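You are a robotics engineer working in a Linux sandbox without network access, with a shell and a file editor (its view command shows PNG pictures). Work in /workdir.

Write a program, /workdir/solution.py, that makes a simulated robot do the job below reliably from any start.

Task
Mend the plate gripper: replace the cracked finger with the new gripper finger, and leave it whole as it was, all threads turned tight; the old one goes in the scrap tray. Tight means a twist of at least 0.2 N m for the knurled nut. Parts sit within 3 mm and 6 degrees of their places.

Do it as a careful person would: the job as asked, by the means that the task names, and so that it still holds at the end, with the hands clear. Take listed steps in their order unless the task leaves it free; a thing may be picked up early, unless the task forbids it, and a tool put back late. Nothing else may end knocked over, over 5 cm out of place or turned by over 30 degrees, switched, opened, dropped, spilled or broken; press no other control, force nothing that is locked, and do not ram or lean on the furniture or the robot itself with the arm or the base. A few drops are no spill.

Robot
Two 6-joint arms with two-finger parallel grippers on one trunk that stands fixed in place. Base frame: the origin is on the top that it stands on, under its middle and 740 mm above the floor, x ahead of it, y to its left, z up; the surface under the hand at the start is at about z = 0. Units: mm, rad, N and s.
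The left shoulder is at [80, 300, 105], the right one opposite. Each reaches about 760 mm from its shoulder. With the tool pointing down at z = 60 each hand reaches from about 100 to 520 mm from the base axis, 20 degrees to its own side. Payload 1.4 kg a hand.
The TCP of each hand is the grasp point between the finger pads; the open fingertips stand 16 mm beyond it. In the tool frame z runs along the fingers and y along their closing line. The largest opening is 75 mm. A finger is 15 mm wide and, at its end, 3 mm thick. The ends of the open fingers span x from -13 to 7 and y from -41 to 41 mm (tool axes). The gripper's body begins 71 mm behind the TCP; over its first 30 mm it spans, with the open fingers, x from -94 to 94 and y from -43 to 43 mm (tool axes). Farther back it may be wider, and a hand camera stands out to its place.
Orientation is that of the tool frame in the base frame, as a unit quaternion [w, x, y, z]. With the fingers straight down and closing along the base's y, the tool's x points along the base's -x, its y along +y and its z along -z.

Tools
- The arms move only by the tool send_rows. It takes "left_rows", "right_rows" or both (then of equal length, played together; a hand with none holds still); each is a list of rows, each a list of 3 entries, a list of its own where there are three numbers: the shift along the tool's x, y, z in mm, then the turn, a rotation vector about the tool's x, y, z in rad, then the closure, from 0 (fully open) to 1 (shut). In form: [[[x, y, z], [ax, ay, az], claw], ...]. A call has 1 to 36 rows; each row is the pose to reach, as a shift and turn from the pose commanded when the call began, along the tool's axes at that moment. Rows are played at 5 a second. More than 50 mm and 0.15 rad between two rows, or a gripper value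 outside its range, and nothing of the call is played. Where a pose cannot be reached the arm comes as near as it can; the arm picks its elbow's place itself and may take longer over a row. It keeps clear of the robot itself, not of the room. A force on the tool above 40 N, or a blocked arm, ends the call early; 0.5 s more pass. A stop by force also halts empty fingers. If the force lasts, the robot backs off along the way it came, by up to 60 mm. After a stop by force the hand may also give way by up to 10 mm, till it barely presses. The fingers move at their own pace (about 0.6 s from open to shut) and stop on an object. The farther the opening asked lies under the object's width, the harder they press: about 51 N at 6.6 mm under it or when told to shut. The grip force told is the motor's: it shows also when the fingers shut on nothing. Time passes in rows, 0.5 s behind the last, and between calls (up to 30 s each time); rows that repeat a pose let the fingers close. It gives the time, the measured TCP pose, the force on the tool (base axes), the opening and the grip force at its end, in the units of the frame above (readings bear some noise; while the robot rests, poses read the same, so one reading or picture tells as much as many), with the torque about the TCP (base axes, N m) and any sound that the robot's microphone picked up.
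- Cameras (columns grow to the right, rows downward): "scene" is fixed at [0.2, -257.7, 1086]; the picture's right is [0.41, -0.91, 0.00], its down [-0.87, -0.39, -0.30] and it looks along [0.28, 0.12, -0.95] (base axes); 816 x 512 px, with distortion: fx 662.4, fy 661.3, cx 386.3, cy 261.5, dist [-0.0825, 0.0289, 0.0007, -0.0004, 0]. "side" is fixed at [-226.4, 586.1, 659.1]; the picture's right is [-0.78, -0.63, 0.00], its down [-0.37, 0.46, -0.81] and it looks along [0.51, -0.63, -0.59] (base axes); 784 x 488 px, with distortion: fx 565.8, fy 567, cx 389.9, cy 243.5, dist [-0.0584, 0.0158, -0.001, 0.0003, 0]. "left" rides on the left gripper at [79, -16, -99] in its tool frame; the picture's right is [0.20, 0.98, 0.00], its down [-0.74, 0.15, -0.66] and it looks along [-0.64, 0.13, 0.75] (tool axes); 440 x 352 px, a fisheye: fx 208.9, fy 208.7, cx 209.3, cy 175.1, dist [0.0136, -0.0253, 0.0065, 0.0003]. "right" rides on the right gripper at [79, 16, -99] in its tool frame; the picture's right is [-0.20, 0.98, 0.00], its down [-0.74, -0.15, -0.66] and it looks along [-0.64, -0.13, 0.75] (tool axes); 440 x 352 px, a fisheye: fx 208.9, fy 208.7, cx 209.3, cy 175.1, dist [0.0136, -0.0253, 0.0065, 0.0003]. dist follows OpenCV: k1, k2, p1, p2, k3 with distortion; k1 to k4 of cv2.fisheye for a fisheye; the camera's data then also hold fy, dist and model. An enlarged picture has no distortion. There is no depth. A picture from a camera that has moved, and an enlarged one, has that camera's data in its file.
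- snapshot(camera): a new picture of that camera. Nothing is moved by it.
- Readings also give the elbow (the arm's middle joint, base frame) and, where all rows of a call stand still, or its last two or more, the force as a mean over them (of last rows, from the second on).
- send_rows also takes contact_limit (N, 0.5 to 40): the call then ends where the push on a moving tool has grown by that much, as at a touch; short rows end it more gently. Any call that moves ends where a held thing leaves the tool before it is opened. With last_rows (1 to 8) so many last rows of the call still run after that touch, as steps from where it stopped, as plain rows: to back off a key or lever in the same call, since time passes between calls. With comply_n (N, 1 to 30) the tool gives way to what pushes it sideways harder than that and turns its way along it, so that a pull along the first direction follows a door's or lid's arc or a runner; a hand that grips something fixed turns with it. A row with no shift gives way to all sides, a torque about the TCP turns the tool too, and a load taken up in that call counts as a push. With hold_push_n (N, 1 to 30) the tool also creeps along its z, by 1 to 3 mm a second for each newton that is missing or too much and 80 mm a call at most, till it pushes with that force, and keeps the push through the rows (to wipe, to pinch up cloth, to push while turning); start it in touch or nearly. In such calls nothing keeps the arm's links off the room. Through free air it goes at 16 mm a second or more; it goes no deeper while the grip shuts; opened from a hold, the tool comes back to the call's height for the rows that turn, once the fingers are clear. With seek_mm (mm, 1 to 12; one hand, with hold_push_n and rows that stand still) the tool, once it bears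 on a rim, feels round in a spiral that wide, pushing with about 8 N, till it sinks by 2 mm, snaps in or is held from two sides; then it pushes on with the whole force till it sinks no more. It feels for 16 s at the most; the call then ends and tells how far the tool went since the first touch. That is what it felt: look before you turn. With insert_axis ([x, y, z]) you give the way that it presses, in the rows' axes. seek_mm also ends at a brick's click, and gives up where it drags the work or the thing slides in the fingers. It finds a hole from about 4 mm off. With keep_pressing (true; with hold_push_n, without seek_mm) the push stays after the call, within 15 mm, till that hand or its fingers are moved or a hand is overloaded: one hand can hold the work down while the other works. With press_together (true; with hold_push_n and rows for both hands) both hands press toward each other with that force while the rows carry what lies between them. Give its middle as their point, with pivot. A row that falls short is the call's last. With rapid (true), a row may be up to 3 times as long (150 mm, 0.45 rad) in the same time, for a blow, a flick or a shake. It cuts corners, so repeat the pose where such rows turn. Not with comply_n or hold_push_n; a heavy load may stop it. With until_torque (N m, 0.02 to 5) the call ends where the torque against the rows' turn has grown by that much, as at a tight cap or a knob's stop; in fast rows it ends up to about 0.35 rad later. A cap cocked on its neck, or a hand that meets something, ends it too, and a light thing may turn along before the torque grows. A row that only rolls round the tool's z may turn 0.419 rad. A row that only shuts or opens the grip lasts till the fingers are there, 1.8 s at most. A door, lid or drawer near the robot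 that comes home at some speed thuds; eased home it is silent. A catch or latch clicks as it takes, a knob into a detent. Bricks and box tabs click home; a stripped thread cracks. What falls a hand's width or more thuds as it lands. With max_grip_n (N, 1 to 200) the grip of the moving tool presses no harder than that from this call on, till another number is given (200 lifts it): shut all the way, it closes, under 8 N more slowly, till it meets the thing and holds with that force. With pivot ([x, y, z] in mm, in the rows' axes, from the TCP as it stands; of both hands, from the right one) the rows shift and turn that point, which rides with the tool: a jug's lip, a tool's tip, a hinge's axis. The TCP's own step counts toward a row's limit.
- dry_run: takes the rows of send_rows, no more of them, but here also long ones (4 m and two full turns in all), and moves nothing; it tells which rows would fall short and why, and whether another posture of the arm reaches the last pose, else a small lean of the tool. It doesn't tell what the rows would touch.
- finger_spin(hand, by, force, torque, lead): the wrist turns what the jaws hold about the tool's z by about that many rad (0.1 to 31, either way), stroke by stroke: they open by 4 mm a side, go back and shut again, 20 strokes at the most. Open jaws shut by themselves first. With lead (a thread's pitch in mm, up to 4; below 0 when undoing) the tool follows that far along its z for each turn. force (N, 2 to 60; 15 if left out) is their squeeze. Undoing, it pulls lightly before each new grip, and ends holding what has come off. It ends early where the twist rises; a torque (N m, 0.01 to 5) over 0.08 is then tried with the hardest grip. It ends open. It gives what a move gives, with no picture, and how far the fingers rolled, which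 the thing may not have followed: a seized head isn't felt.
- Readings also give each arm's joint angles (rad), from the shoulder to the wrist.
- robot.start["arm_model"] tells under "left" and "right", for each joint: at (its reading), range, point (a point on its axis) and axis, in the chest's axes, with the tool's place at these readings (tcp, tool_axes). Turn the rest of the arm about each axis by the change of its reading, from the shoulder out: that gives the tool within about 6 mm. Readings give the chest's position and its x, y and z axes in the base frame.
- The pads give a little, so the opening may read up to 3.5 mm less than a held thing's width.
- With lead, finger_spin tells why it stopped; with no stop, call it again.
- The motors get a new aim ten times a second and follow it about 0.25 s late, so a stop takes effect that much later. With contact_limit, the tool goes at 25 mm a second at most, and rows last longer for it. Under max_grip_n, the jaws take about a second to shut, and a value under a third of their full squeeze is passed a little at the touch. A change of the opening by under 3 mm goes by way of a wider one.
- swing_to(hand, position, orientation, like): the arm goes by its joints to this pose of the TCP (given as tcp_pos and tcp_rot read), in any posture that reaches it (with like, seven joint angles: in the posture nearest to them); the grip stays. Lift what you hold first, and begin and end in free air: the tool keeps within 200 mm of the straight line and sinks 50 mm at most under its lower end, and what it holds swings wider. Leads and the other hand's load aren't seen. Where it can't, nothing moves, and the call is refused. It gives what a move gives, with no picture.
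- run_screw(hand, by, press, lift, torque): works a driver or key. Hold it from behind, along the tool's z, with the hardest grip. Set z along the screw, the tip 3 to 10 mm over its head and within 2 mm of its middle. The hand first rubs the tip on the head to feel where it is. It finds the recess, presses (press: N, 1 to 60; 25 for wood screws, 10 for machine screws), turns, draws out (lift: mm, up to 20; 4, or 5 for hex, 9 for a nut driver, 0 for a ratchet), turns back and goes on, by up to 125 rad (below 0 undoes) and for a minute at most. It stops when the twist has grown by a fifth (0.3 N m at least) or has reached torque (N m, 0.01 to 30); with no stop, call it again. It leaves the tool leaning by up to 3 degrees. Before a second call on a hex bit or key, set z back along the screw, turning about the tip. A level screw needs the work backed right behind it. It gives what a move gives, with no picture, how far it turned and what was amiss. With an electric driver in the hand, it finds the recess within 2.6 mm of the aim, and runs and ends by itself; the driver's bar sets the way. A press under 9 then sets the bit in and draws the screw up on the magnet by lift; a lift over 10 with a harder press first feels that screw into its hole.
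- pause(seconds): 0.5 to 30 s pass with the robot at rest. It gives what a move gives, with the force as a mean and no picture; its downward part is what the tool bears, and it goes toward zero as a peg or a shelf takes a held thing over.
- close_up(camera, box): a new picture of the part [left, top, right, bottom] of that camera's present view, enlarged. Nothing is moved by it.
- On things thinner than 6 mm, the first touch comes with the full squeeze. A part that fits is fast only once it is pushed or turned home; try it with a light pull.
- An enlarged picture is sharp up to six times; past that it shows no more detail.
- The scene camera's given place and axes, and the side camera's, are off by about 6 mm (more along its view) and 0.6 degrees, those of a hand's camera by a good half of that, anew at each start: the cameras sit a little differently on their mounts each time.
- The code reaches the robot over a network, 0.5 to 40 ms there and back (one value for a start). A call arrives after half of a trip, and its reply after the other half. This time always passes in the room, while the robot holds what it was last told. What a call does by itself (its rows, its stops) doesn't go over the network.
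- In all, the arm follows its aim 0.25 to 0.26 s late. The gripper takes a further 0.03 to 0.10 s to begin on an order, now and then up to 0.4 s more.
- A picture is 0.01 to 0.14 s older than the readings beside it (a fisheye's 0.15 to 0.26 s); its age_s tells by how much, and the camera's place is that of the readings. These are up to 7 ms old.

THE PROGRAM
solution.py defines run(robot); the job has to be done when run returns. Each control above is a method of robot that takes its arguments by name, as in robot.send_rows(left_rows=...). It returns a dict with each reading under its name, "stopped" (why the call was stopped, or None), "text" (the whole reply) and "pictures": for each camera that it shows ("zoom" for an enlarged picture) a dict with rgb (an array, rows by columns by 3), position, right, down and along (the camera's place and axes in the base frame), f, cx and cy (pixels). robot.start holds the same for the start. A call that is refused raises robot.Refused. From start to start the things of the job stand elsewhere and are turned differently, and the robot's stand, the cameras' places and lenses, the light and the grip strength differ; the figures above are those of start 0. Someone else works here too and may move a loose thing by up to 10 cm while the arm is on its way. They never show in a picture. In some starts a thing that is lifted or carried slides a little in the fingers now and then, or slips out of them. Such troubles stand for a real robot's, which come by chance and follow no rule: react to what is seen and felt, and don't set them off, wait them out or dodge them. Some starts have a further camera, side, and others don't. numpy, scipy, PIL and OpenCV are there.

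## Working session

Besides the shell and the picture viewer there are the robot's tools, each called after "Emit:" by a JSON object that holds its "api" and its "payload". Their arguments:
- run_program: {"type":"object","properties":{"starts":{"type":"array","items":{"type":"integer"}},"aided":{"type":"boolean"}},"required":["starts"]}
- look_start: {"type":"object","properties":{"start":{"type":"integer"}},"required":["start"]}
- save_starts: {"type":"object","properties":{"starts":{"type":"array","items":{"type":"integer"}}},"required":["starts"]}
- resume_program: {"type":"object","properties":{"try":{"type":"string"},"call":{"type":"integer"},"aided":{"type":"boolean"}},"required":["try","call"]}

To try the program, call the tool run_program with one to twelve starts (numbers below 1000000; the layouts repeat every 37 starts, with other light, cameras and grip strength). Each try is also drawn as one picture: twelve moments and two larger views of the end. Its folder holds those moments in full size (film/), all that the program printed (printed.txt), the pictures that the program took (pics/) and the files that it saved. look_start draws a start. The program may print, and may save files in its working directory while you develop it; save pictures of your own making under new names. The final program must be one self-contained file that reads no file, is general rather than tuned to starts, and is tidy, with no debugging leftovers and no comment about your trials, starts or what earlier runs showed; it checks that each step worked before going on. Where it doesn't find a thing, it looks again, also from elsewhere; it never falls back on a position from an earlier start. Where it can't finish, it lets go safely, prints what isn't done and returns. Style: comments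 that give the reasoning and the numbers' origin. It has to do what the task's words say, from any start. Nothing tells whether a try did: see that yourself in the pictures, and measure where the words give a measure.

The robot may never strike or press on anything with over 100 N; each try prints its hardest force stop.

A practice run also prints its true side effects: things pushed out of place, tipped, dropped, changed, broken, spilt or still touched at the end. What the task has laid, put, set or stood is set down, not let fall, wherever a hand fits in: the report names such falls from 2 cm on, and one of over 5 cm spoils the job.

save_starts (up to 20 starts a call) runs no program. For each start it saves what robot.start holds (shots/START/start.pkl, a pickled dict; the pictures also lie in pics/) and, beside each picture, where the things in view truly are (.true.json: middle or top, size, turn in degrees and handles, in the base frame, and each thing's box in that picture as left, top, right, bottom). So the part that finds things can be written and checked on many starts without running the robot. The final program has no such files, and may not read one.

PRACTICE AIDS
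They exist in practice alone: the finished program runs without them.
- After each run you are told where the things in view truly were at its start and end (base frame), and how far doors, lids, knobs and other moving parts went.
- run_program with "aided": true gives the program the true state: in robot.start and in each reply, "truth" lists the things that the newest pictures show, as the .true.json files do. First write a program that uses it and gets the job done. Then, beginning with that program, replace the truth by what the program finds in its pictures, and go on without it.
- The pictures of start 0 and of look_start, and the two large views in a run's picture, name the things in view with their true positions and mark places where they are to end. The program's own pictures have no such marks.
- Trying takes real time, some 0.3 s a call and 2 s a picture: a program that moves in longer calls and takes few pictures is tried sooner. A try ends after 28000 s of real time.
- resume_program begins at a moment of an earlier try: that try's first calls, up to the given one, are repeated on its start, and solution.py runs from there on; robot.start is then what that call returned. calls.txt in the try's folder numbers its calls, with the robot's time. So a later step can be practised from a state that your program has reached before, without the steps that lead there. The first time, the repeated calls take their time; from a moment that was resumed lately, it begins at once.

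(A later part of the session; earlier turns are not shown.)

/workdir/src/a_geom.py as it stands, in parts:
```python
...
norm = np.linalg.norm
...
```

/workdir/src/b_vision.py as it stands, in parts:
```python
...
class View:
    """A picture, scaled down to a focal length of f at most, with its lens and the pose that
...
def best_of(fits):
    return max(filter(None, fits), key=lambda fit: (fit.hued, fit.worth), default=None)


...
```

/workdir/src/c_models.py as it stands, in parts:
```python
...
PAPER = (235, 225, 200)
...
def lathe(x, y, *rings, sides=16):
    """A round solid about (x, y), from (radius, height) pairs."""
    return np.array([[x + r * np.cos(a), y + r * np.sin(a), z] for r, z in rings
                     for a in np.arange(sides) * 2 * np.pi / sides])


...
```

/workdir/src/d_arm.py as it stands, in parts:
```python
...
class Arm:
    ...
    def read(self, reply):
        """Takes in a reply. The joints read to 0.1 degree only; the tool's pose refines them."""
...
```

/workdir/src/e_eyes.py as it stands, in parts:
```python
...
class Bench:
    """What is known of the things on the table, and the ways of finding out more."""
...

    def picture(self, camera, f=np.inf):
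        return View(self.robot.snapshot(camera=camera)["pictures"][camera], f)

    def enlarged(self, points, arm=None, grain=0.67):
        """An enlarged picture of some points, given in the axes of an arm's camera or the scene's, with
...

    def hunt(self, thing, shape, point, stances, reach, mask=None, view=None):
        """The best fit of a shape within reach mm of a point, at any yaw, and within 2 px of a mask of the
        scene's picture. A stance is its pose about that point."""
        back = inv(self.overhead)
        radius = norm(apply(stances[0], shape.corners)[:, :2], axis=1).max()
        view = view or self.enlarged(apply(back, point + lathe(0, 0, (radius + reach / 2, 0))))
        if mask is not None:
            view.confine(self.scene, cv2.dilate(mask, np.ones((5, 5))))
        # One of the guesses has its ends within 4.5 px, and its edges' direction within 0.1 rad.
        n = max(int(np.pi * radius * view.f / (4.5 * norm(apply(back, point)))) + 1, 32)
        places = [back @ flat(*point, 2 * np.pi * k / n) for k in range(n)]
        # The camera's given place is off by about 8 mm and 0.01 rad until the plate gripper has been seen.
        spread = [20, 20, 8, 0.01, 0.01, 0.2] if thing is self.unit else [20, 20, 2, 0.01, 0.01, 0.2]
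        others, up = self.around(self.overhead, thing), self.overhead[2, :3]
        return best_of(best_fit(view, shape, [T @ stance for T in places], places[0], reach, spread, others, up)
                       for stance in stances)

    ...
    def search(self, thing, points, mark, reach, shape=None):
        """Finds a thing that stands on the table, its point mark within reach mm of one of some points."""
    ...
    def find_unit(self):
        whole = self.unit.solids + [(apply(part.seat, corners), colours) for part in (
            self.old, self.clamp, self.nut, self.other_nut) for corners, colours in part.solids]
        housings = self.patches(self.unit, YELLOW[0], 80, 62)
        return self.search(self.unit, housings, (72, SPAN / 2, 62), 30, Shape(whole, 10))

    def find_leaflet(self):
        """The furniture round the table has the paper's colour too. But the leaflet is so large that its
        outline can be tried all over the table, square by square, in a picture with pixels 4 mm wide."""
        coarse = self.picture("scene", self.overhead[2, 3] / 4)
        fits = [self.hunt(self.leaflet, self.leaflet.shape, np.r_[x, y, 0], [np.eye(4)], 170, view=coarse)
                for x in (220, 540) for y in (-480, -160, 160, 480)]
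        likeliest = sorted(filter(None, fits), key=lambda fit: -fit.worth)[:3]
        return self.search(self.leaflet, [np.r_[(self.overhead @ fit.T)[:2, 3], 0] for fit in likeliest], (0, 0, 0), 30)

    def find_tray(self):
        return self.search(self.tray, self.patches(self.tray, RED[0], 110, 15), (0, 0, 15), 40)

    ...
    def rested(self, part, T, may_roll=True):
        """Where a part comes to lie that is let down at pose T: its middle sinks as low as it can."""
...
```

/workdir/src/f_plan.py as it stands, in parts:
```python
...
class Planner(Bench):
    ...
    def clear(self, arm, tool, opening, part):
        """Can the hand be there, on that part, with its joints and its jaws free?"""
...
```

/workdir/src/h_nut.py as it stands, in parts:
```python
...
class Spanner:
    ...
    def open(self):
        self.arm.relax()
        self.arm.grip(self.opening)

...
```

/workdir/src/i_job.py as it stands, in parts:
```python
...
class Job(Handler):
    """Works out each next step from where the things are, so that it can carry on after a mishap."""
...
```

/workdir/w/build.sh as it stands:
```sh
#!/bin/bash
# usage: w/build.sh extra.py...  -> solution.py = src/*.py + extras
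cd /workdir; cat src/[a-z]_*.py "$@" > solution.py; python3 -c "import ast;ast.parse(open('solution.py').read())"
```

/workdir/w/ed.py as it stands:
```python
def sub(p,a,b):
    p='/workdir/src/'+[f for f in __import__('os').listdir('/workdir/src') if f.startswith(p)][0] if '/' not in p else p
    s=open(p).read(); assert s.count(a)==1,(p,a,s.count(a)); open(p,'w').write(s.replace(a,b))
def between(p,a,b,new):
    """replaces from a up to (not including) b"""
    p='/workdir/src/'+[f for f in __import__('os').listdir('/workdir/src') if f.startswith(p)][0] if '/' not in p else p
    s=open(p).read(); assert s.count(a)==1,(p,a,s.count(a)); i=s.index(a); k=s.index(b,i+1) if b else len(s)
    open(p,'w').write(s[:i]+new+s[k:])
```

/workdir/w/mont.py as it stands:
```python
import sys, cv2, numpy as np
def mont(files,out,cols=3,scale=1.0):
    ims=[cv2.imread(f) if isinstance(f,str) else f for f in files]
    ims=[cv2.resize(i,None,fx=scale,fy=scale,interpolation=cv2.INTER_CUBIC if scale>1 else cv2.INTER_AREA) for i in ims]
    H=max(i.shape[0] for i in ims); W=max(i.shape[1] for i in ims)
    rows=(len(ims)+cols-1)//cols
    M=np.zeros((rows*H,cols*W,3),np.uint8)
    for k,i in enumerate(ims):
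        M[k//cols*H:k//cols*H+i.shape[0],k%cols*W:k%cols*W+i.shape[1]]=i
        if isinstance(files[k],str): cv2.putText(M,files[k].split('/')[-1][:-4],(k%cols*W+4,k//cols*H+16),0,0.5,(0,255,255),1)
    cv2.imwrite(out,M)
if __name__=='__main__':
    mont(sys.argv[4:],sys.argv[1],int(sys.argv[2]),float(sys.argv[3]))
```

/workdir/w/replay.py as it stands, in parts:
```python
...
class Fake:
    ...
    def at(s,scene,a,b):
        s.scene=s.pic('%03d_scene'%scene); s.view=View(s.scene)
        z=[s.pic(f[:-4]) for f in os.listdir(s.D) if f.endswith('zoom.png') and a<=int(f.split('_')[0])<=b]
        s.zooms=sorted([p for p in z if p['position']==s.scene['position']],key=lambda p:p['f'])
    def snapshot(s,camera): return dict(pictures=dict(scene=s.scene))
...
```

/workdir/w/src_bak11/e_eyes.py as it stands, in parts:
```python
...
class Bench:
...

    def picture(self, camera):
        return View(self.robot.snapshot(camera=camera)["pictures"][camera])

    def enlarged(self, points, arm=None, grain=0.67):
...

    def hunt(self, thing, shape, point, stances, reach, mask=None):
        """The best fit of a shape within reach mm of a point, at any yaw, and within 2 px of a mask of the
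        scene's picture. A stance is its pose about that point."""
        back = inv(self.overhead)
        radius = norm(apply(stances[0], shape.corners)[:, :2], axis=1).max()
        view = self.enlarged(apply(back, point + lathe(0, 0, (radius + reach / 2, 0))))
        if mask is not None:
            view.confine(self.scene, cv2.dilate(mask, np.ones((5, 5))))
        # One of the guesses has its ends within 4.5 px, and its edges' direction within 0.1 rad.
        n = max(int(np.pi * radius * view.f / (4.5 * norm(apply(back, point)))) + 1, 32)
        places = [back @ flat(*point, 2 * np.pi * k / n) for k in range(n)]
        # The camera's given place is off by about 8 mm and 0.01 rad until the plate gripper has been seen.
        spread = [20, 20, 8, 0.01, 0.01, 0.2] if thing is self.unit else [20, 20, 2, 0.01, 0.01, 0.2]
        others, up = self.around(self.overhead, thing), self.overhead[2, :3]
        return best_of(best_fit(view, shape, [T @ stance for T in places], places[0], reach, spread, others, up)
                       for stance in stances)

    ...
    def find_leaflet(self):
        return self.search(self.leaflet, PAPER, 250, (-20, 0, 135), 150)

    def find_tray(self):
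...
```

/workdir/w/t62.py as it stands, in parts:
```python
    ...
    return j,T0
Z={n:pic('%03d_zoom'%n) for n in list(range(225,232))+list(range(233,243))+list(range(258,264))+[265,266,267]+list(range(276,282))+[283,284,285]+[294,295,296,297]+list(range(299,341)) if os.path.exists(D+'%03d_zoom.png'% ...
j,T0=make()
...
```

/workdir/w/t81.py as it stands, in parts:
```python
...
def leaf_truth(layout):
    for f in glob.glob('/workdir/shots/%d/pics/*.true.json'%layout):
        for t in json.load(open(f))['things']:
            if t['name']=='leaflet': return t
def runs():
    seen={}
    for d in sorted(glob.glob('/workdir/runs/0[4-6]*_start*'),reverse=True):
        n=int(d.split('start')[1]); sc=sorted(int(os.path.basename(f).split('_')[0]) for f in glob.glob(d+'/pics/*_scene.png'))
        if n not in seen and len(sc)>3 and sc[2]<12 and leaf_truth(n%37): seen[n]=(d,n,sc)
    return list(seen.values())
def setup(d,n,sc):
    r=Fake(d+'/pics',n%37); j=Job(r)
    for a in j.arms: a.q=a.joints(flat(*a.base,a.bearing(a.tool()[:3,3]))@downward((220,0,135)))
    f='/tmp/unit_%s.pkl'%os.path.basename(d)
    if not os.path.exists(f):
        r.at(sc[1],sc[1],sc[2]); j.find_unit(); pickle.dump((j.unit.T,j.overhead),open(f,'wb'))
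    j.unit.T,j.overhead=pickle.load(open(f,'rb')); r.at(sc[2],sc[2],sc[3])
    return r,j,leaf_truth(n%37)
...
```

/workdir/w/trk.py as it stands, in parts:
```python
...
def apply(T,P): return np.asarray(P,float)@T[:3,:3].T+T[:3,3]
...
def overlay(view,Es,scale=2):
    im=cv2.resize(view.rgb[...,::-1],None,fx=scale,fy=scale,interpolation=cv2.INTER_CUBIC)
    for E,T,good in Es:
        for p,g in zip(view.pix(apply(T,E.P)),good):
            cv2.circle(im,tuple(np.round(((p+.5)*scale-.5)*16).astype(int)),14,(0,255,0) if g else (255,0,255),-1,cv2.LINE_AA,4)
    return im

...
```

View /workdir/runs/062_start1078/film.png

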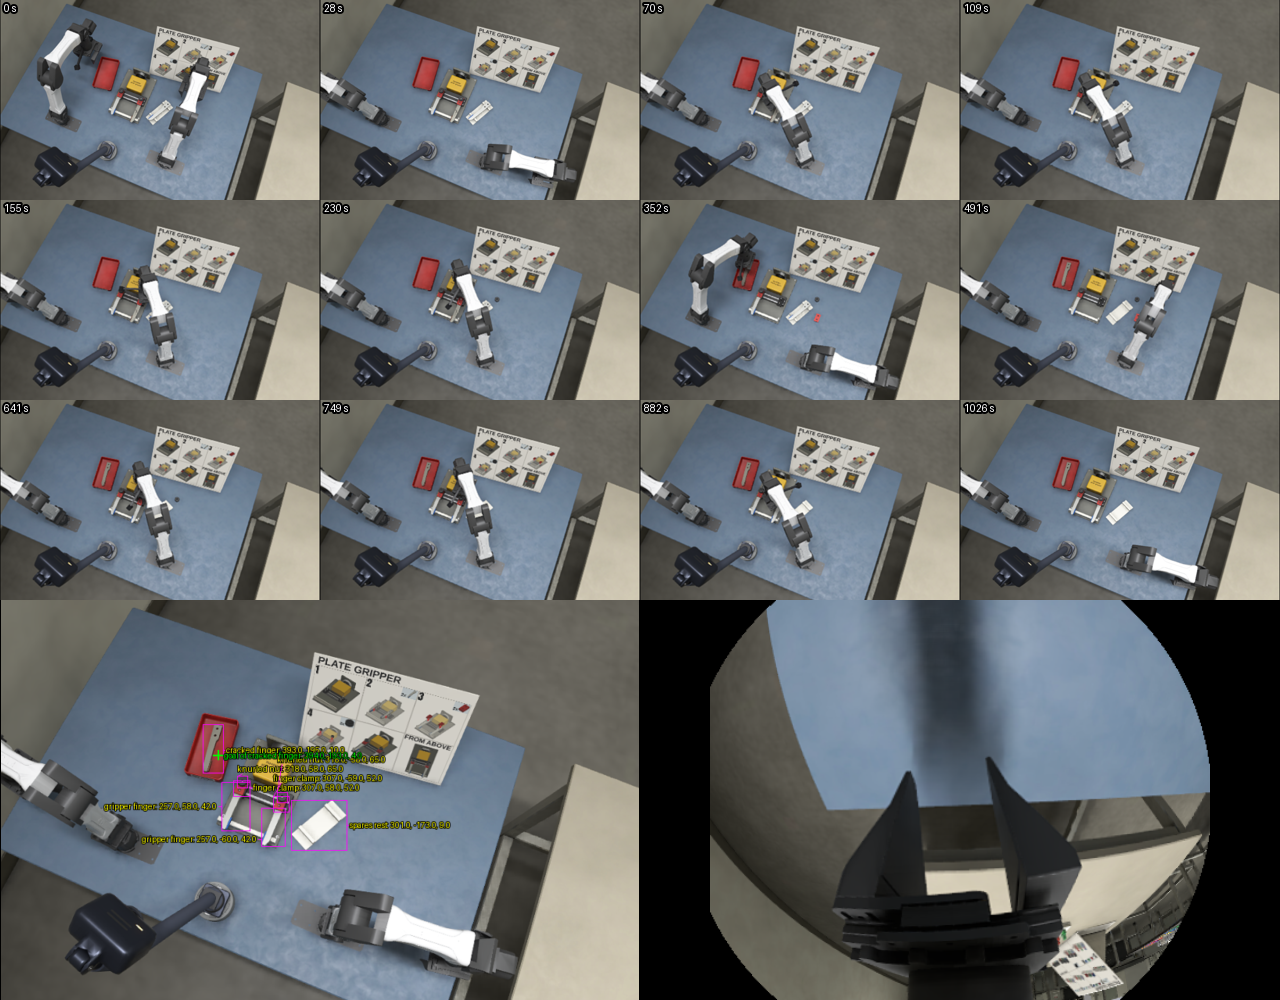

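```bash
cd /workdir && cp w/src_bak11/e_eyes.py src/e_eyes.py && python3 - <<'E'
exec(open('w/ed.py').read())
sub('e_','''    def picture(self, camera):
        return View(self.robot.snapshot(camera=camera)["pictures"][camera])
''','''    def picture(self, camera, f=np.inf):
        return View(self.robot.snapshot(camera=camera)["pictures"][camera], f)
''')
sub('e_','''    def hunt(self, thing, shape, point, stances, reach, mask=None):''','''    def hunt(self, thing, shape, point, stances, reach, mask=None, view=None):''')
sub('e_','''        view = self.enlarged(apply(back, point + lathe(0, 0, (radius + reach / 2, 0))))
''','''        view = view or self.enlarged(apply(back, point + lathe(0, 0, (radius + reach / 2, 0))))
''')
sub('e_','''        return self.search(self.leaflet, PAPER, 250, (-20, 0, 135), 150)
''','''        """The furniture round the table has the paper's colour too. But the leaflet is so large that its
        outline can be tried all over the table, square by square, in a picture with pixels 4 mm wide."""
        coarse = self.picture("scene", self.overhead[2, 3] / 4)
        fit = best_of(self.hunt(self.leaflet, self.leaflet.shape, (x, y, 0), [np.eye(4)], 170, view=coarse)
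                      for x in (220, 540) for y in (-480, -160, 160, 480))
        found = bool(fit and fit.share > 0.75 and fit.count > 40)  # its two long edges alone make up to 0.7
        if found:
            self.leaflet.T = self.rested(self.leaflet, self.overhead @ fit.T)
        return found
''')
E
cat > w/t83.py <<'E'
# leaflet in every try's start picture (arms at the start pose, so more of it is hidden)
exec(open('/workdir/w/t81.py').read())
cv2.setNumThreads(1)
h=Bench.hunt; H=[]
def hunt(s,th,*a,**k):
    f=h(s,th,*a,**k); H.append(f); return f
Bench.hunt=hunt
D={int(d.split('start')[-1].split('/')[0]):os.path.dirname(d) for d in sorted(glob.glob('/workdir/runs/*_start*/pics/000_scene.png'))}
D.update({int(d.split('/')[3]):os.path.dirname(d) for d in glob.glob('/workdir/shots/*/pics/000_scene.png')})
bad=0
for n in sorted(D)[int(sys.argv[1])::2]:
    t=leaf_truth(n%37)
    if not t: continue
    r=Fake(D[n],n%37); j=Job(r); r.at(0,0,0); H.clear(); ok=j.find_leaflet(); f=best_of(H)
    e=int(norm((j.overhead@f.T)[:2,3]-t['centre'][:2]))
    print(n,ok,'%.2f/%d@%d'%(f.share,f.count,e),'WRONG' if ok and e>30 else '',flush=True)
E
export OMP_NUM_THREADS=1; (python3 w/t83.py 0 > /tmp/o0 2>&1 & python3 w/t83.py 1 >/tmp/o1 2>&1 &) ; sed -n '150,470p' runs/062_start1078/calls.txt | awk '{printf "%s:%s%s ",$1,($4=="send_rows"?"r":substr($4,1,2)),(NR%15==0?"("$2")":"")}'; echo; ls runs/062_start1078/pics | grep zoom.png | tr '\n' ' ' | sed 's/_zoom.png//g'
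```

```text
150:r 151:r 152:r 153:r 154:r 155:r 156:r 157:r 158:pa 159:cl 160:sn 161:r 162:sw 163:r 164:r(295.4) 165:cl 166:cl 167:cl 168:cl 169:cl 170:sn 171:cl 172:cl 173:cl 174:cl 175:cl 176:cl 177:cl 178:r 179:r(325.9) 180:pa 181:cl 182:sn 183:r 184:r 185:r 186:r 187:r 188:pa 189:cl 190:sn 191:r 192:pa 193:cl 194:sn(341.9) 195:r 196:pa 197:cl 198:r 199:r 200:r 201:r 202:pa 203:cl 204:r 205:r 206:r 207:pa 208:cl 209:sn(364.7) 210:r 211:pa 212:cl 213:sn 214:r 215:pa 216:cl 217:sn 218:r 219:r 220:r 221:r 222:r 223:r 224:r(378.5) 225:r 226:pa 227:cl 228:sn 229:r 230:pa 231:cl 232:sn 233:pa 234:cl 235:sn 236:r 237:pa 238:cl 239:r(398.0) 240:r 241:r 242:r 243:pa 244:cl 245:r 246:r 247:pa 248:cl 249:r 250:r 251:r 252:r 253:r 254:r(414.9) 255:r 256:r 257:r 258:pa 259:cl 260:r 261:pa 262:cl 263:sn 264:r 265:pa 266:cl 267:sn 268:r 269:r(433.1) 270:pa 271:cl 272:sn 273:r 274:r 275:r 276:pa 277:cl 278:sn 279:r 280:r 281:r 282:pa 283:cl 284:sn(448.6) 285:r 286:r 287:r 288:pa 289:cl 290:sn 291:r 292:r 293:r 294:pa 295:cl 296:sn 297:r 298:r 299:r(469.3) 300:pa 301:cl 302:sn 303:r 304:r 305:r 306:pa 307:cl 308:sn 309:r 310:r 311:pa 312:cl 313:r 314:r(489.3) 315:r 316:r 317:pa 318:cl 319:r 320:r 321:pa 322:cl 323:r 324:r 325:r 326:r 327:r 328:r 329:r(507.3) 330:r 331:r 332:pa 333:cl 334:r 335:pa 336:cl 337:sn 338:r 339:pa 340:cl 341:sn 342:r 343:r 344:pa(524.8) 345:cl 346:sn 347:r 348:r 349:r 350:pa 351:cl 352:sn 353:r 354:r 355:r 356:pa 357:cl 358:sn 359:r(542.3) 360:pa 361:cl 362:sn 363:r 364:r 365:r 366:pa 367:cl 368:sn 369:r 370:r 371:r 372:pa 373:cl 374:sn(559.1) 375:r 376:r 377:r 378:pa 379:cl 380:sn 381:r 382:r 383:r 384:pa 385:cl 386:sn 387:r 388:r 389:r(579.3) 390:pa 391:cl 392:sn 393:r 394:r 395:pa 396:cl 397:sn 398:r 399:pa 400:cl 401:sn 402:r 403:pa 404:cl(591.4) 405:sn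 406:r 407:r 408:r 409:r 410:r 411:r 412:r 413:r 414:r 415:pa 416:cl 417:sn 418:r 419:pa(610.0) 420:cl 421:sn 422:r 423:pa 424:cl 425:sn 426:r 427:r 428:pa 429:cl 430:sn 431:r 432:r 433:r 434:pa(624.6) 435:cl 436:sn 437:r 438:r 439:r 440:pa 441:cl 442:sn 443:r 444:pa 445:cl 446:sn 447:r 448:r 449:r(641.3) 450:pa 451:cl 452:sn 453:r 454:r 455:r 456:pa 457:cl 458:sn 459:r 460:r 461:pa 462:cl 463:r 464:pa(660.7) 465:cl 466:sn 467:r 468:pa 469:cl 470:r 
007 009 014 016 017 019 035 129 133 140 145 152 157 164 168 176 187 194 195 196 197 198 200 201 202 203 204 206 207 211 220 224 228 235 240 244 248 260 264 267 272 278 282 294 297 301 306 313 319 325 331 338 344 349 356 360 371 375 379 384 390 396 400 407 413 419 426 432 437 441 445 457 462 466 471 477 483 487 494 500 505 508 512 515 516 517 519 520 521 522 523 524 525 526 527 528 529 530 531 532 533 534 535 536 541 553 557 561 566 572 578 584 591 602 713 722 737 738 739 740 
```

```bash
cd /workdir && P=runs/062_start1078/pics; python3 w/mont.py /tmp/m.png 6 0.36 $(for i in 187 203 211 278 301 319 344 349 379 400 426 445 457 471 483 494 500 508 521 530 536 553 566 591; do echo $P/${i}_zoom.png; done); sed -n '470,560p' runs/062_start1078/calls.txt | awk '{printf "%s:%s%s ",$1,($4=="send_rows"?"r":substr($4,1,2)),(NR%15==0?"("$2")":"")}'; sed -n '/def calibrate_eye/,$p' src/e_eyes.py
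```

```text
470:r 471:r 472:cl 473:cl 474:cl 475:sn 476:cl 477:cl 478:cl 479:cl 480:cl 481:cl 482:cl 483:cl 484:cl(681.0) 485:cl 486:cl 487:cl 488:cl 489:cl 490:cl 491:cl 492:cl 493:cl 494:r 495:r 496:r 497:pa 498:cl 499:sn(700.3) 500:r 501:r 502:r 503:r 504:r 505:r 506:r 507:r 508:pa 509:cl 510:sn 511:r 512:pa 513:cl 514:sn(718.0) 515:r 516:pa 517:cl 518:sn 519:r 520:r 521:pa 522:cl 523:sn 524:r 525:r 526:r 527:pa 528:cl 529:sn(732.5) 530:r 531:r 532:r 533:pa 534:cl 535:sn 536:r 537:r 538:r 539:pa 540:cl 541:sn 542:r 543:r 544:r(750.2) 545:pa 546:cl 547:sn 548:r 549:r 550:pa 551:sn 552:r 553:r 554:pa 555:sn 556:pa 557:cl 558:sn 559:r(772.1) 560:r     def calibrate_eye(self, arm):
        """Finds the hand camera's place on its mount from the outline of the open jaws."""
        given = inv(arm.eye)
        view = self.enlarged(apply(given, [[0, -45, -25], [0, 45, -25], [-30, 0, 0], [30, 0, 20]]), arm, 0.5)
        jaws, palm = Shape(jaw_solids(75), 2), [(Shape(PALM, 500), given)]
        # It is off by about 2 mm across its view and 5 mm along it, which is 4 % of the jaws' distance.
        guess = slide(Outline(view, jaws, given, palm, -given[:3, 2]), given, 0.08, scales=np.arange(0.85, 1.16, 0.03))
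        fit = Fit([view], jaws, guess, given, [2.5, 2.5, 6] + [0.006] * 3, np.eye(4), palm, -given[:3, 2])
        if fit.share > 0.75:  # one jaw alone would give a half
            arm.eye = inv(fit.T)
        return fit.share > 0.75

    def locate(self, arm, close_views):
        """Corrects the arm's pose by the plate gripper, which is screwed down and level."""
        camera = arm.camera()
        prior = inv(camera) @ self.unit.T
        others, up = self.around(camera, self.unit, arm), prior[:3, 2]
        if len(Outline(arm.lens, self.unit.shape, prior, others, up).points) < 200:
            return False
        view = self.picture(arm.side)
        outline = Outline(view, self.unit.shape, prior, others, up)
        # An arm's readings are up to 6 degrees off at first, and under 2 once it has seen the unit.
        searches = [(0.04,)] * arm.calibrated + [(0.16, (-0.08, 0, 0.08), (0.93, 1, 1.07))]
        for search in searches:
            fit = Fit([view] + close_views, self.unit.shape, slide(outline, prior, *search), prior,
                      [20] * 3 + [0.1] * 3, prior, others, up)
            if fit.share > 0.55:
                tool = self.unit.T @ inv(fit.T) @ inv(arm.eye)
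                G = adjoint(pose(-tool[:3, 3]) @ self.unit.T)
                arm.learn(tool, G @ inv(fit.info + np.eye(6) * 1e-3) @ G.T + np.diag([0.1] * 3 + [0.001] * 3) ** 2)
                return True
        return False

    def measure(self, arm, thing, view):
        """Fits a thing to the hand's picture, near where it is thought to lie or to be held."""
        camera = arm.camera()
        T, prior = inv(camera) @ thing.where(), None
        knurled = thing in (self.nut, self.other_nut)
        mounted = thing is self.other_nut or not thing.holder and self.on_stud(thing.T)
        # The picture tells little of a small part's distance, so what is known besides has to fix that.
        if thing.holder:  # it may have slid a little along the pads or pivoted between them
            frame, prior = inv(arm.eye) @ nudge([0, 0, 0, np.pi / 2, 0, 0]), inv(arm.eye) @ thing.held
            spread = [3, 1, 1, 0.03, 0.03, 0.03] if knurled else [3, 1.5, 1.5, 0.04, 0.04, 0.15]
        elif mounted:
            frame, prior, spread = T, T, [0.6, 0.6, 4, 0.03, 0.03, 0.05]
        else:
            frame, spread = inv(camera) @ pose(thing.centre()), [8, 8, 1, 0.02, 0.02, 0.15]
        step = 3 / norm(np.ptp(thing.shape.corners, axis=0) / 2)  # moves its ends by 3 mm
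        turns = [0] if knurled else range(-4, 5)
        guesses = [frame @ flat(0, 0, 0, k * step) @ inv(frame) @ T for k in turns]
        shape = thing.shape if tilt(thing.where()) < 0.5 else thing.plain
        if knurled and thing.strayed and prior is None:
            guesses.append(T @ UPTURNED)
        others, up = self.around(camera, thing, arm), camera[2, :3]
        fit = best_fit(view, shape, guesses, frame, 12, spread, others, up, prior)
        if thing in self.parts and not (fit and fit.share > (0.45 if knurled else 0.8)):
            # It may have slid or tumbled farther. That is believed where it fits the picture much better.
            free = best_fit(view, shape, guesses, frame, 12, [10] * 3 + [0.2] * 3, others, up)
            if free and free.hued and free.share > 0.45 and (
                    not fit or free.share > fit.share + 0.12 and free.count > fit.count):
                fit, thing.held = free, arm.eye @ free.T
        # Half of a finger fits its own mirror image. The nuts' knurls and the tray's rim spoil some of their edges.
        # A mounted nut can only be mistaken for the bare stud, which matches a quarter of its outline at most.
        least = 0.35 if knurled and mounted else 0.45 if knurled or thing is self.tray else 0.57
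        if not (fit and fit.hued and fit.share > least):
            return False
        thing.T, thing.strayed = (arm.eye if thing.holder else camera) @ fit.T, False
        return True

    def look(self, arm, thing=None):
        """Sets an arm, and a thing, right by the hand's camera; tells whether that or else the unit was seen."""
        arm.read(self.robot.pause(seconds=0.5))  # the arm creeps on by up to 2 mm after a move
        if not thing:
            return self.locate(arm, [])
        view = self.enlarged(apply(inv(arm.camera()) @ thing.where(), thing.shape.corners), arm, 0.5 + thing.margin / 3)
        self.locate(arm, [view])
        return self.measure(arm, thing, view)
```

View /tmp/m.png

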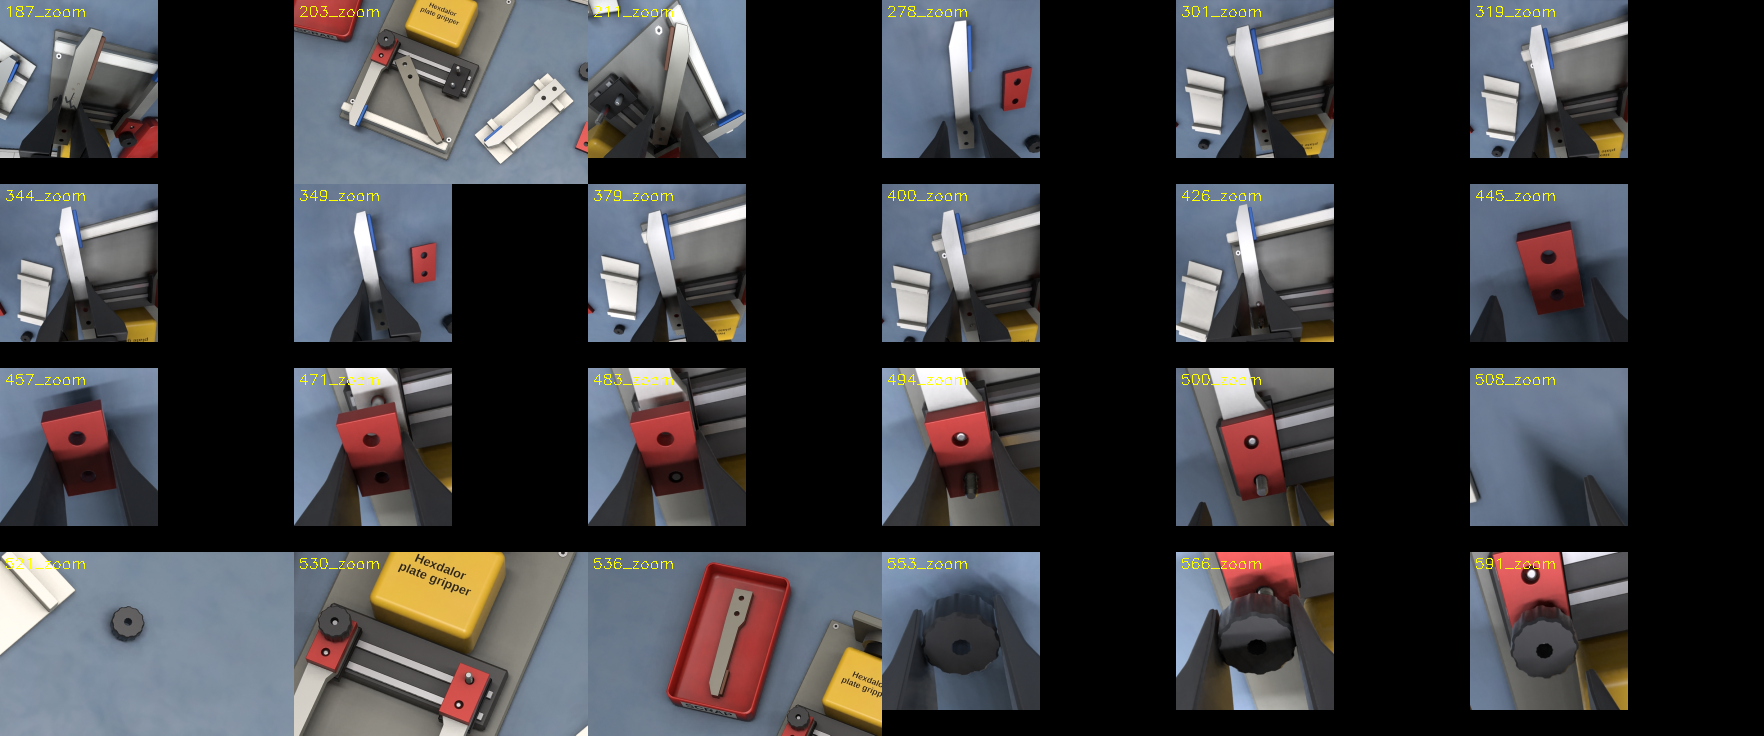

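```bash
cd /workdir && cat w/trace.py | head -80; cat w/devhook.py | head -60; w/build.sh w/devhook.py w/trace.py; cat /tmp/o0 /tmp/o1 | wc -l; cat /tmp/o0 /tmp/o1 | grep -v "True.*[0-9] $"; df -h /workdir | tail -1
```

```text
# ======== dev trace
def _truth_pose(part):
    nm={'knurled nut':'knurled nut','other knurled nut':'knurled nut','clamp':'finger clamp','cracked finger':'cracked finger','new finger':'gripper finger'}.get(part.name,part.name)
    c=part.centre() if part.T is not None else np.array([250,0,0]); L=[t for t in _TRUE.get('all',[]) if t['name']==nm and 'centre' in t]
    if not L: return None
    t=min(L,key=lambda t:norm(np.array(t['centre'])-c)); return t['centre'],t['yaw'],t.get('tilt')
def _wrap(cls,name,after=None):
    f=getattr(cls,name)
    def g(self,*a,**k):
        d=' '.join(x.name if isinstance(x,Thing) else x.side if isinstance(x,Arm) else '%.2f'%x if isinstance(x,(int,float)) else '' for x in a)
        if not after: print(f'> {name} {d} t={_B[0].robot.clock}')
        try: r=f(self,*a,**k)
        except (Lost,Trouble) as e:
            if not hasattr(e,'shown'): e.shown=1; print('!!',type(e).__name__,[getattr(x,'name',x) for x in e.args],'in',name,_tb.extract_tb(e.__traceback__)[-1].name,'t',_B[0].robot.clock)
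            raise
        if after: print(f'  {name} {d}:',after(self,r,*a))
        return r
    setattr(cls,name,g)
for _n in 'survey undo_nut set_aside scrap put_on do_up_nut check_other_nut review pick lay insert tip_over turn_over shift stand_down'.split(): _wrap(Job,_n)
_wrap(Job,'plan',lambda s,r,*a:(r[0].side,'final' if r[3] else 'relay',r[2][:3,3].round(),round(np.degrees(heading(r[2]))),'grip',twist(r[1]).round(1)))
_wrap(Job,'lower',lambda s,r,arm,part,seat,*a:(r,'t',s.robot.clock,twist(inv(seat)@part.where()).round(2),_truth_pose(part)))
_wrap(Job,'seated',lambda s,r,part,*a:(r,twist(inv(s.seat(part))@part.where()).round(2),_truth_pose(part)))
_wrap(Job,'find_part',lambda s,r,part,*a:(r,r and (part.centre().round(),np.degrees(twist(part.T)[3:]).round()),_truth_pose(part)))
_wrap(Spanner,'widest_stroke',lambda s,r,*a:np.round(r,1))
_sw0=Spanner.swing
def _sw(s,end,*a,**k):
    z=s.arm.height(); r=_sw0(s,end,*a,**k)
    if s.arm.claw>0.9: print('    swing to %.2f: yaw %.2f h %.1f dz %.1f M %.2f w %.1f'%(end,s.yaw(),s.nut.unscrewed,s.arm.height()-z,s.arm.torque,s.arm.opening))
    return r
Spanner.swing=_sw
_wrap(Spanner,'tighten',lambda s,r,*a:'%.2f h%.1f'%(r,s.nut.unscrewed))
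_wrap(Job,'undone',lambda s,r:([a.error[6:].round(3) for a in s.arms],s.unit.T[:3,3].round(1),round(np.degrees(heading(s.unit.T)),1)))

# ======== dev hooks (not part of the final program)
import pickle as _pk, time as _time, traceback as _tb, sys as _sys
np.set_printoptions(linewidth=200,suppress=True,precision=2)
_N=[0]; _LOG=[]; _QUIET=[False]; _TRUE={}; _B=[None]
def _overlay(fit,scale=1.5):
    ims=[];k=0
    for o in fit.outlines:
        im=cv2.resize(o.view.rgb[...,::-1],None,fx=scale,fy=scale,interpolation=cv2.INTER_CUBIC)
        for p,g in zip(o.view.pixels(apply(fit.T,o.points)),fit.good[k:k+len(o.points)]):
            cv2.circle(im,tuple(np.round(((p+.5)*scale-.5)*16).astype(int)),14,(0,255,0) if g else (255,0,255),-1,cv2.LINE_AA,4)
        k+=len(o.points); ims.append(im)
    return ims[0]
def _show(fit,prior):
    _N[0]+=1
    if fit is None: print('   fit none'); return
    f=_sys._getframe(2); th=f.f_locals.get('thing'); d=twist(inv(prior)@fit.T) if prior is not None else np.zeros(6)
    print(f'   fit{_N[0]:03d} [{len(_LOG)-1}] {f.f_code.co_name} {th.name if th else ""} {fit.share:.2f}/{fit.count} d',d[:3].round(1),np.degrees(d[3:]).round(1))
    if fit.outlines and fit.count: cv2.imwrite(f'fit{_N[0]:03d}.jpg',_overlay(fit))
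_fit0=Fit.__init__
def _fit(self,views,shape,T,prior,*a,**k):
    _fit0(self,views,shape,T,prior,*a,**k)
    if not _QUIET[0]: _show(self,prior)
Fit.__init__=_fit
_best0=best_fit
def best_fit(view,shape,guesses,*a,**k):
    _QUIET[0]=True
    try: fit=_best0(view,shape,guesses,*a,**k)
    finally: _QUIET[0]=False
    _show(fit,guesses[len(guesses)//2] if len(guesses)<16 else None); return fit
def last(): return _LOG[-1][2]
def tr(name):
    b=_B[0]; out=[]
    for t in _TRUE.get('all',[]):
        if name in t['name'] and 'centre' in t: out.append((t['centre'],t['yaw'],t.get('tilt')))
    return out
def dump(b,name):
    rb=b.robot; b.robot=None
    for a in b.arms: a.robot=None
    st=dict(arms=[{k:v for k,v in a.__dict__.items() if k not in('lens','load')} for a in b.arms],things=[(t.T,None if t.holder is None else t.holder.side) for t in b.things],start=rb.start,overhead=b.overhead,
            extra={k:v for k,v in b.__dict__.items() if isinstance(v,(np.ndarray,float,int,tuple))})
    _pk.dump(st,open(name,'wb'))
    b.robot=rb
    for a in b.arms: a.robot=rb
    print('dumped',name,'at call',len(_LOG)-1+_B[1] if len(_B)>1 else len(_LOG)-1,'t',rb.clock)
def restore(robot,name,cls):
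    d=_pk.load(open(name,'rb')); robot.start=d['start']; b=cls(robot); b.__dict__.update(d['extra'])
    for a,s in zip(b.arms,d['arms']): a.__dict__.update(s); a.robot=robot
    for t,(T,h) in zip(b.things,d['things']):
        t.T=T; t.holder=None if h is None else [a for a in b.arms if a.side==h][0]
        if h: t.holder.load=t
    return b
_init0=Bench.__init__
def _init(self,robot): _init0(self,robot); _B[0]=self
Bench.__init__=_init
_CAL=[]; _learn0=Arm.learn; _follow0=Arm.follow
def _learn(self,tool,noise):
    _CAL.append(('see',self.side,self.q.copy(),tool,noise,self.opening,None if self.load is None else self.load.name)); _learn0(self,tool,noise)
def _follow(self,path,*a,**k):
    try: return _follow0(self,path,*a,**k)
17
8 True 0.98/48@847 WRONG
/dev/vda        252G   13G   69G  16% /
```

Emit:
{"api": "run_program", "payload": {"starts": [1072,1083], "aided": true}}

```text
start 1072: the simulator could not run this start; take another

start 1083: the simulator could not run this start; take another
```

```bash
cd /workdir; ls runs | tail -4; ls -la runs/063_* 2>/dev/null | head; free -m; ps aux | grep t83 | head -3; cat /tmp/o0 /tmp/o1 | tr '\n' ';'; cp shots/8/pics/000_scene.png /tmp/m.png
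```

```text
062_start1080
062_start1081
062_start1082
062_start1083
               total        used        free      shared  buff/cache   available
Mem:            3984         552        3059          13         638        3432
Swap:              0           0           0
agent     9139  0.0  0.0   4320  2628 ?        S    17:59   0:00 grep t83
0 True 0.98/131@12 ;2 True 0.90/69@12 ;4 True 0.99/118@6 ;6 True 0.93/69@4 ;9 True 0.84/56@4 ;11 True 1.00/63@8 ;13 True 1.00/76@11 ;15 True 1.00/130@5 ;17 True 1.00/100@9 ;19 True 1.00/131@6 ;21 True 0.97/118@5 ;1 True 0.98/126@23 ;3 True 1.00/101@6 ;5 True 0.98/129@2 ;8 True 0.98/48@847 WRONG;10 True 0.94/113@15 ;12 True 0.88/114@27 ;14 True 0.99/125@7 ;16 True 0.97/127@2 ;18 True 0.79/65@16 ;20 False 0.75/72@3 ;
```

View /tmp/m.png

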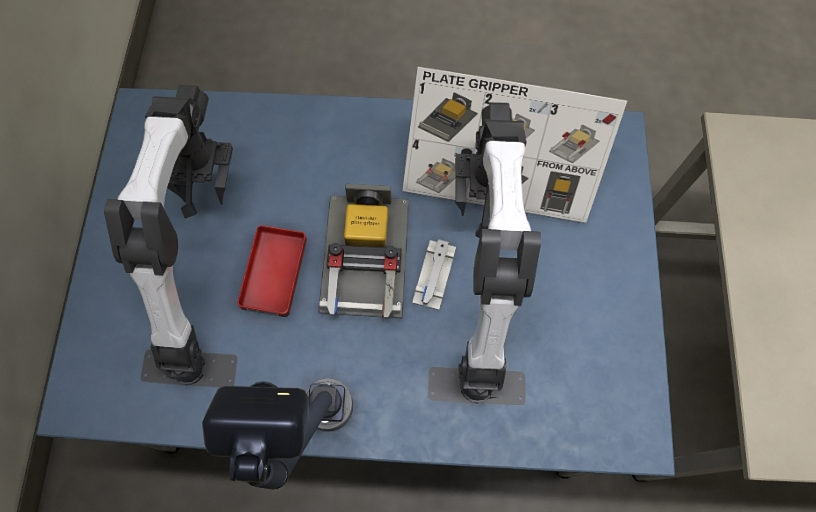

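```bash
cd /workdir && pkill -f "w/t83.py"; cat > w/t84.py <<'E'
exec(open('/workdir/w/t81.py').read())
h=Bench.hunt; H=[]
def hunt(s,th,*a,**k):
    f=h(s,th,*a,**k); H.append(f); return f
Bench.hunt=hunt
ims=[]
def go(n,j,t):
    H.clear(); ok=j.find_leaflet(); F=sorted(filter(None,H),key=lambda f:-f.worth)[:3]
    print(n,ok,['%.2f/%d@%d'%(f.share,f.count,norm((j.overhead@f.T)[:2,3]-t['centre'][:2])) for f in F])
    for k,f in enumerate(F[:2]): cv2.imwrite('/tmp/f%d_%d.png'%(n,k),cv2.resize(overlay(f,2)[0],(640,400))); ims.append('/tmp/f%d_%d.png'%(n,k))
for n in (8,20,18):
    t=leaf_truth(n); r=Fake('/workdir/shots/%d/pics'%n,n); j=Job(r); r.at(0,0,0); j.find_unit(); go(n,j,t)
for x in runs():
    if x[1]==1049: r,j,t=setup(*x); go(1049,j,t)
mont(ims,'/tmp/m.png',2,1)
E
python3 w/t84.py
```

```text
8 True ['0.98/128@16', '0.46/56@858', '0.60/21@846']
20 True ['0.99/96@11', '0.99/96@12', '0.38/49@363']
18 True ['0.99/80@7', '0.54/49@517', '0.34/42@573']
1049 True ['0.96/44@7', '0.73/33@185', '0.45/51@404']
```

View /tmp/m.png

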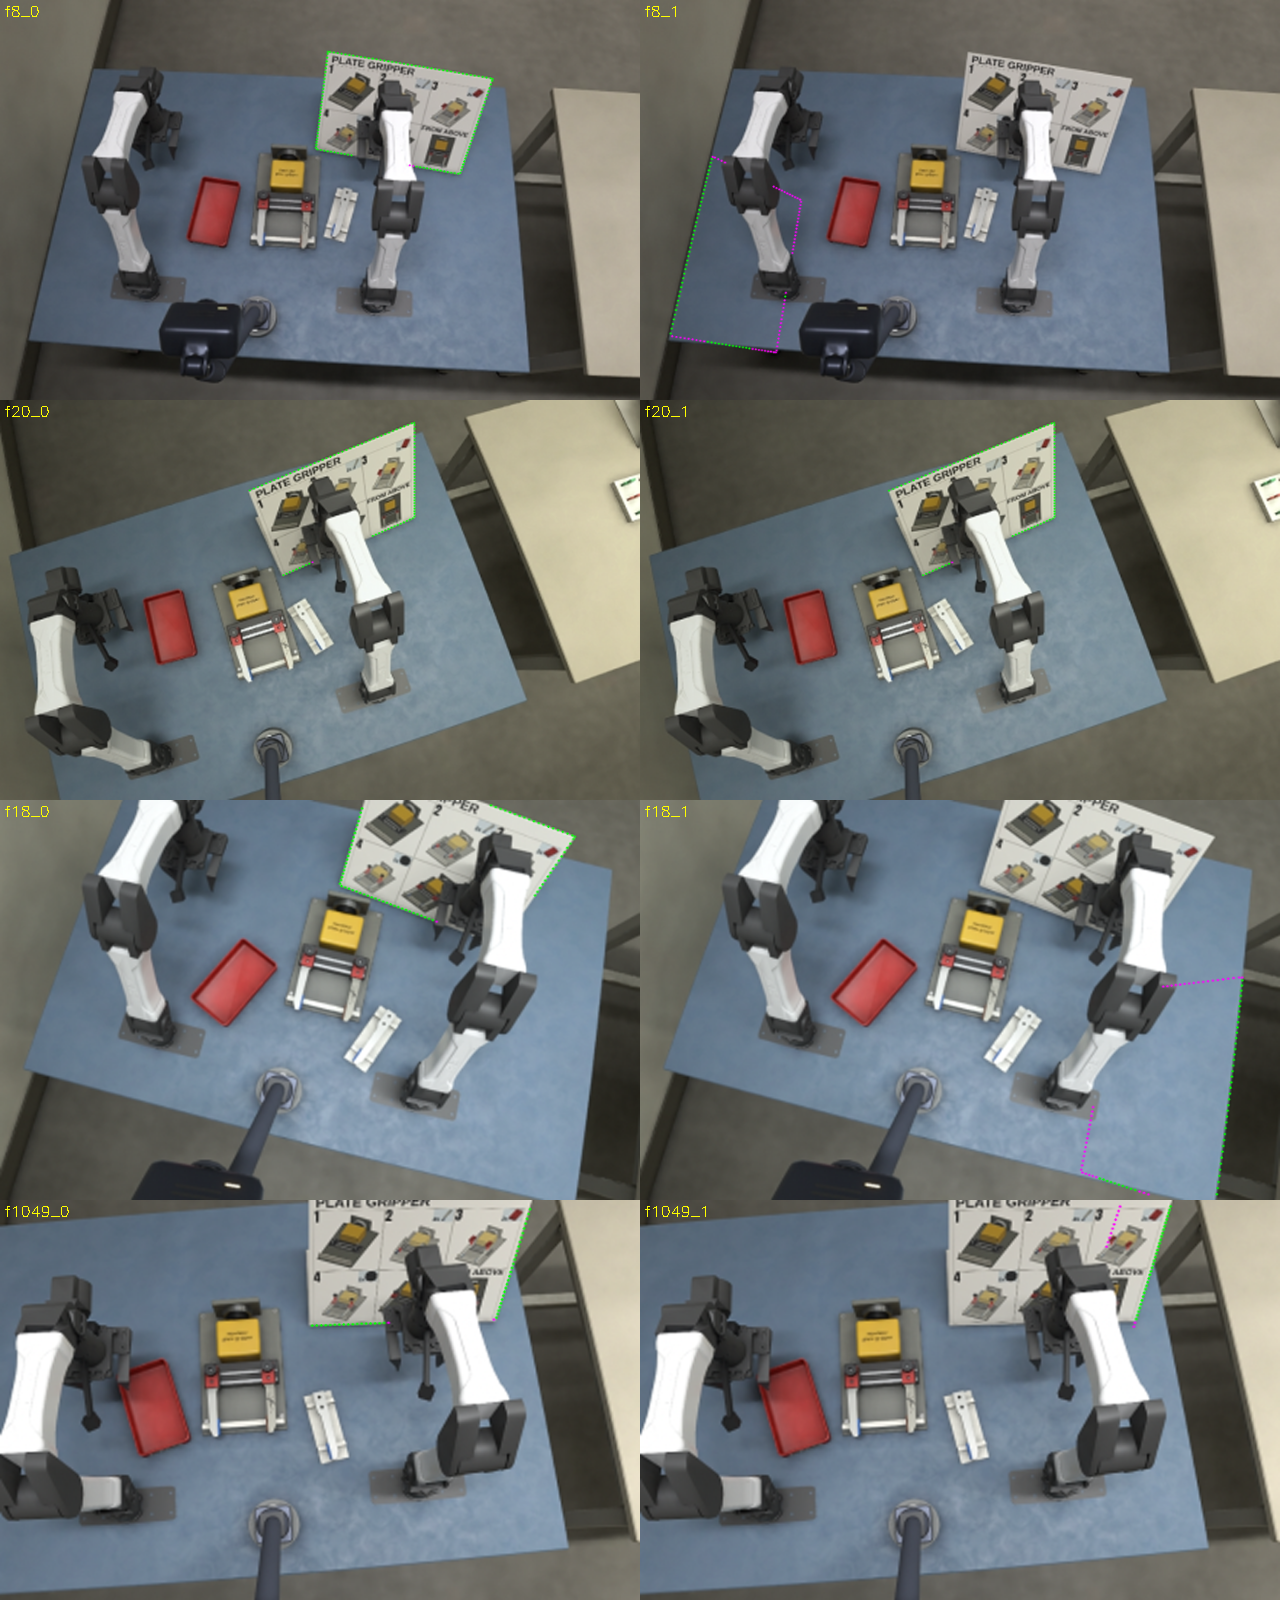

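Emit:
{"api": "run_program", "payload": {"starts": [1109,1120], "aided": true}}

```text
start 1109: the program ran to its end; ended at 827 s after 512 calls; force stops 0; side effects: none; picture: runs/064_start1109/film.png
truly, at the start (base frame, mm): gripper finger middle [157.0, 8.0, 42.0], turned 90.0 degrees; finger clamp middle [207.0, 8.0, 52.0], turned -90.0 degrees; gripper finger middle [223.0, -233.0, 23.0], turned -90.0 degrees; finger clamp middle [207.0, -108.0, 52.0], turned -90.0 degrees; knurled nut middle [218.0, 8.0, 65.0], turned -90.0 degrees; knurled nut middle [218.0, -108.0, 65.0], turned -90.0 degrees; cracked finger middle [157.0, -108.0, 42.0], turned -90.0 degrees; scrap top [237.0, 180.0, 4.0], turned -73.0 degrees; spares rest middle [224.0, -233.0, 9.0], turned -90.0 degrees; leaflet middle [451.0, -390.0, 133.0], turned -96.0 degrees; scrap tray middle [237.0, 180.0, 15.0], turned -73.0 degrees
truly, at the end (base frame, mm): gripper finger middle [157.0, 8.0, 42.0], turned 90.0 degrees; finger clamp middle [207.0, 8.0, 52.0], turned -90.0 degrees; gripper finger middle [156.0, -107.0, 42.0], turned -91.0 degrees; finger clamp middle [207.0, -108.0, 52.0], turned -90.0 degrees; knurled nut middle [218.0, 8.0, 65.0], turned -111.0 degrees; knurled nut middle [218.0, -108.0, 65.0], turned 59.0 degrees; cracked finger middle [234.0, 178.0, 10.0], turned -72.0 degrees; scrap top [238.0, 173.0, 4.0], turned -73.0 degrees; spares rest middle [224.0, -234.0, 9.0], turned -90.0 degrees; leaflet middle [451.0, -390.0, 133.0], turned -96.0 degrees; scrap tray middle [238.0, 173.0, 15.0], turned -73.0 degrees
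The plate gripper is mended.

start 1120: the program ran to its end; ended at 680 s after 432 calls; force stops 0; side effects: none; picture: runs/064_start1120/film.png
truly, at the start (base frame, mm): gripper finger middle [257.0, 8.0, 42.0], turned 90.0 degrees; finger clamp middle [307.0, 8.0, 52.0], turned -90.0 degrees; gripper finger middle [221.0, -217.0, 23.0], turned -68.0 degrees; finger clamp middle [307.0, -108.0, 52.0], turned -90.0 degrees; knurled nut middle [318.0, 8.0, 65.0], turned -90.0 degrees; knurled nut middle [318.0, -108.0, 65.0], turned -90.0 degrees; cracked finger middle [257.0, -108.0, 42.0], turned -90.0 degrees; scrap top [272.0, 186.0, 4.0], turned -73.0 degrees; spares rest middle [222.0, -216.0, 9.0], turned -68.0 degrees; scrap tray middle [272.0, 186.0, 15.0], turned -73.0 degrees; leaflet middle [511.0, -404.0, 133.0], turned -79.0 degrees
truly, at the end (base frame, mm): gripper finger middle [257.0, 8.0, 42.0], turned 90.0 degrees; finger clamp middle [307.0, 8.0, 52.0], turned -90.0 degrees; gripper finger middle [257.0, -108.0, 42.0], turned -90.0 degrees; finger clamp middle [307.0, -108.0, 52.0], turned -91.0 degrees; knurled nut middle [318.0, 8.0, 65.0], turned -112.0 degrees; knurled nut middle [318.0, -108.0, 65.0], turned 74.0 degrees; cracked finger middle [272.0, 185.0, 10.0], turned -73.0 degrees; scrap top [274.0, 178.0, 4.0], turned -73.0 degrees; spares rest middle [222.0, -216.0, 9.0], turned -68.0 degrees; scrap tray middle [274.0, 178.0, 15.0], turned -73.0 degrees; leaflet middle [511.0, -404.0, 133.0], turned -79.0 degrees
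The plate gripper is mended.
```

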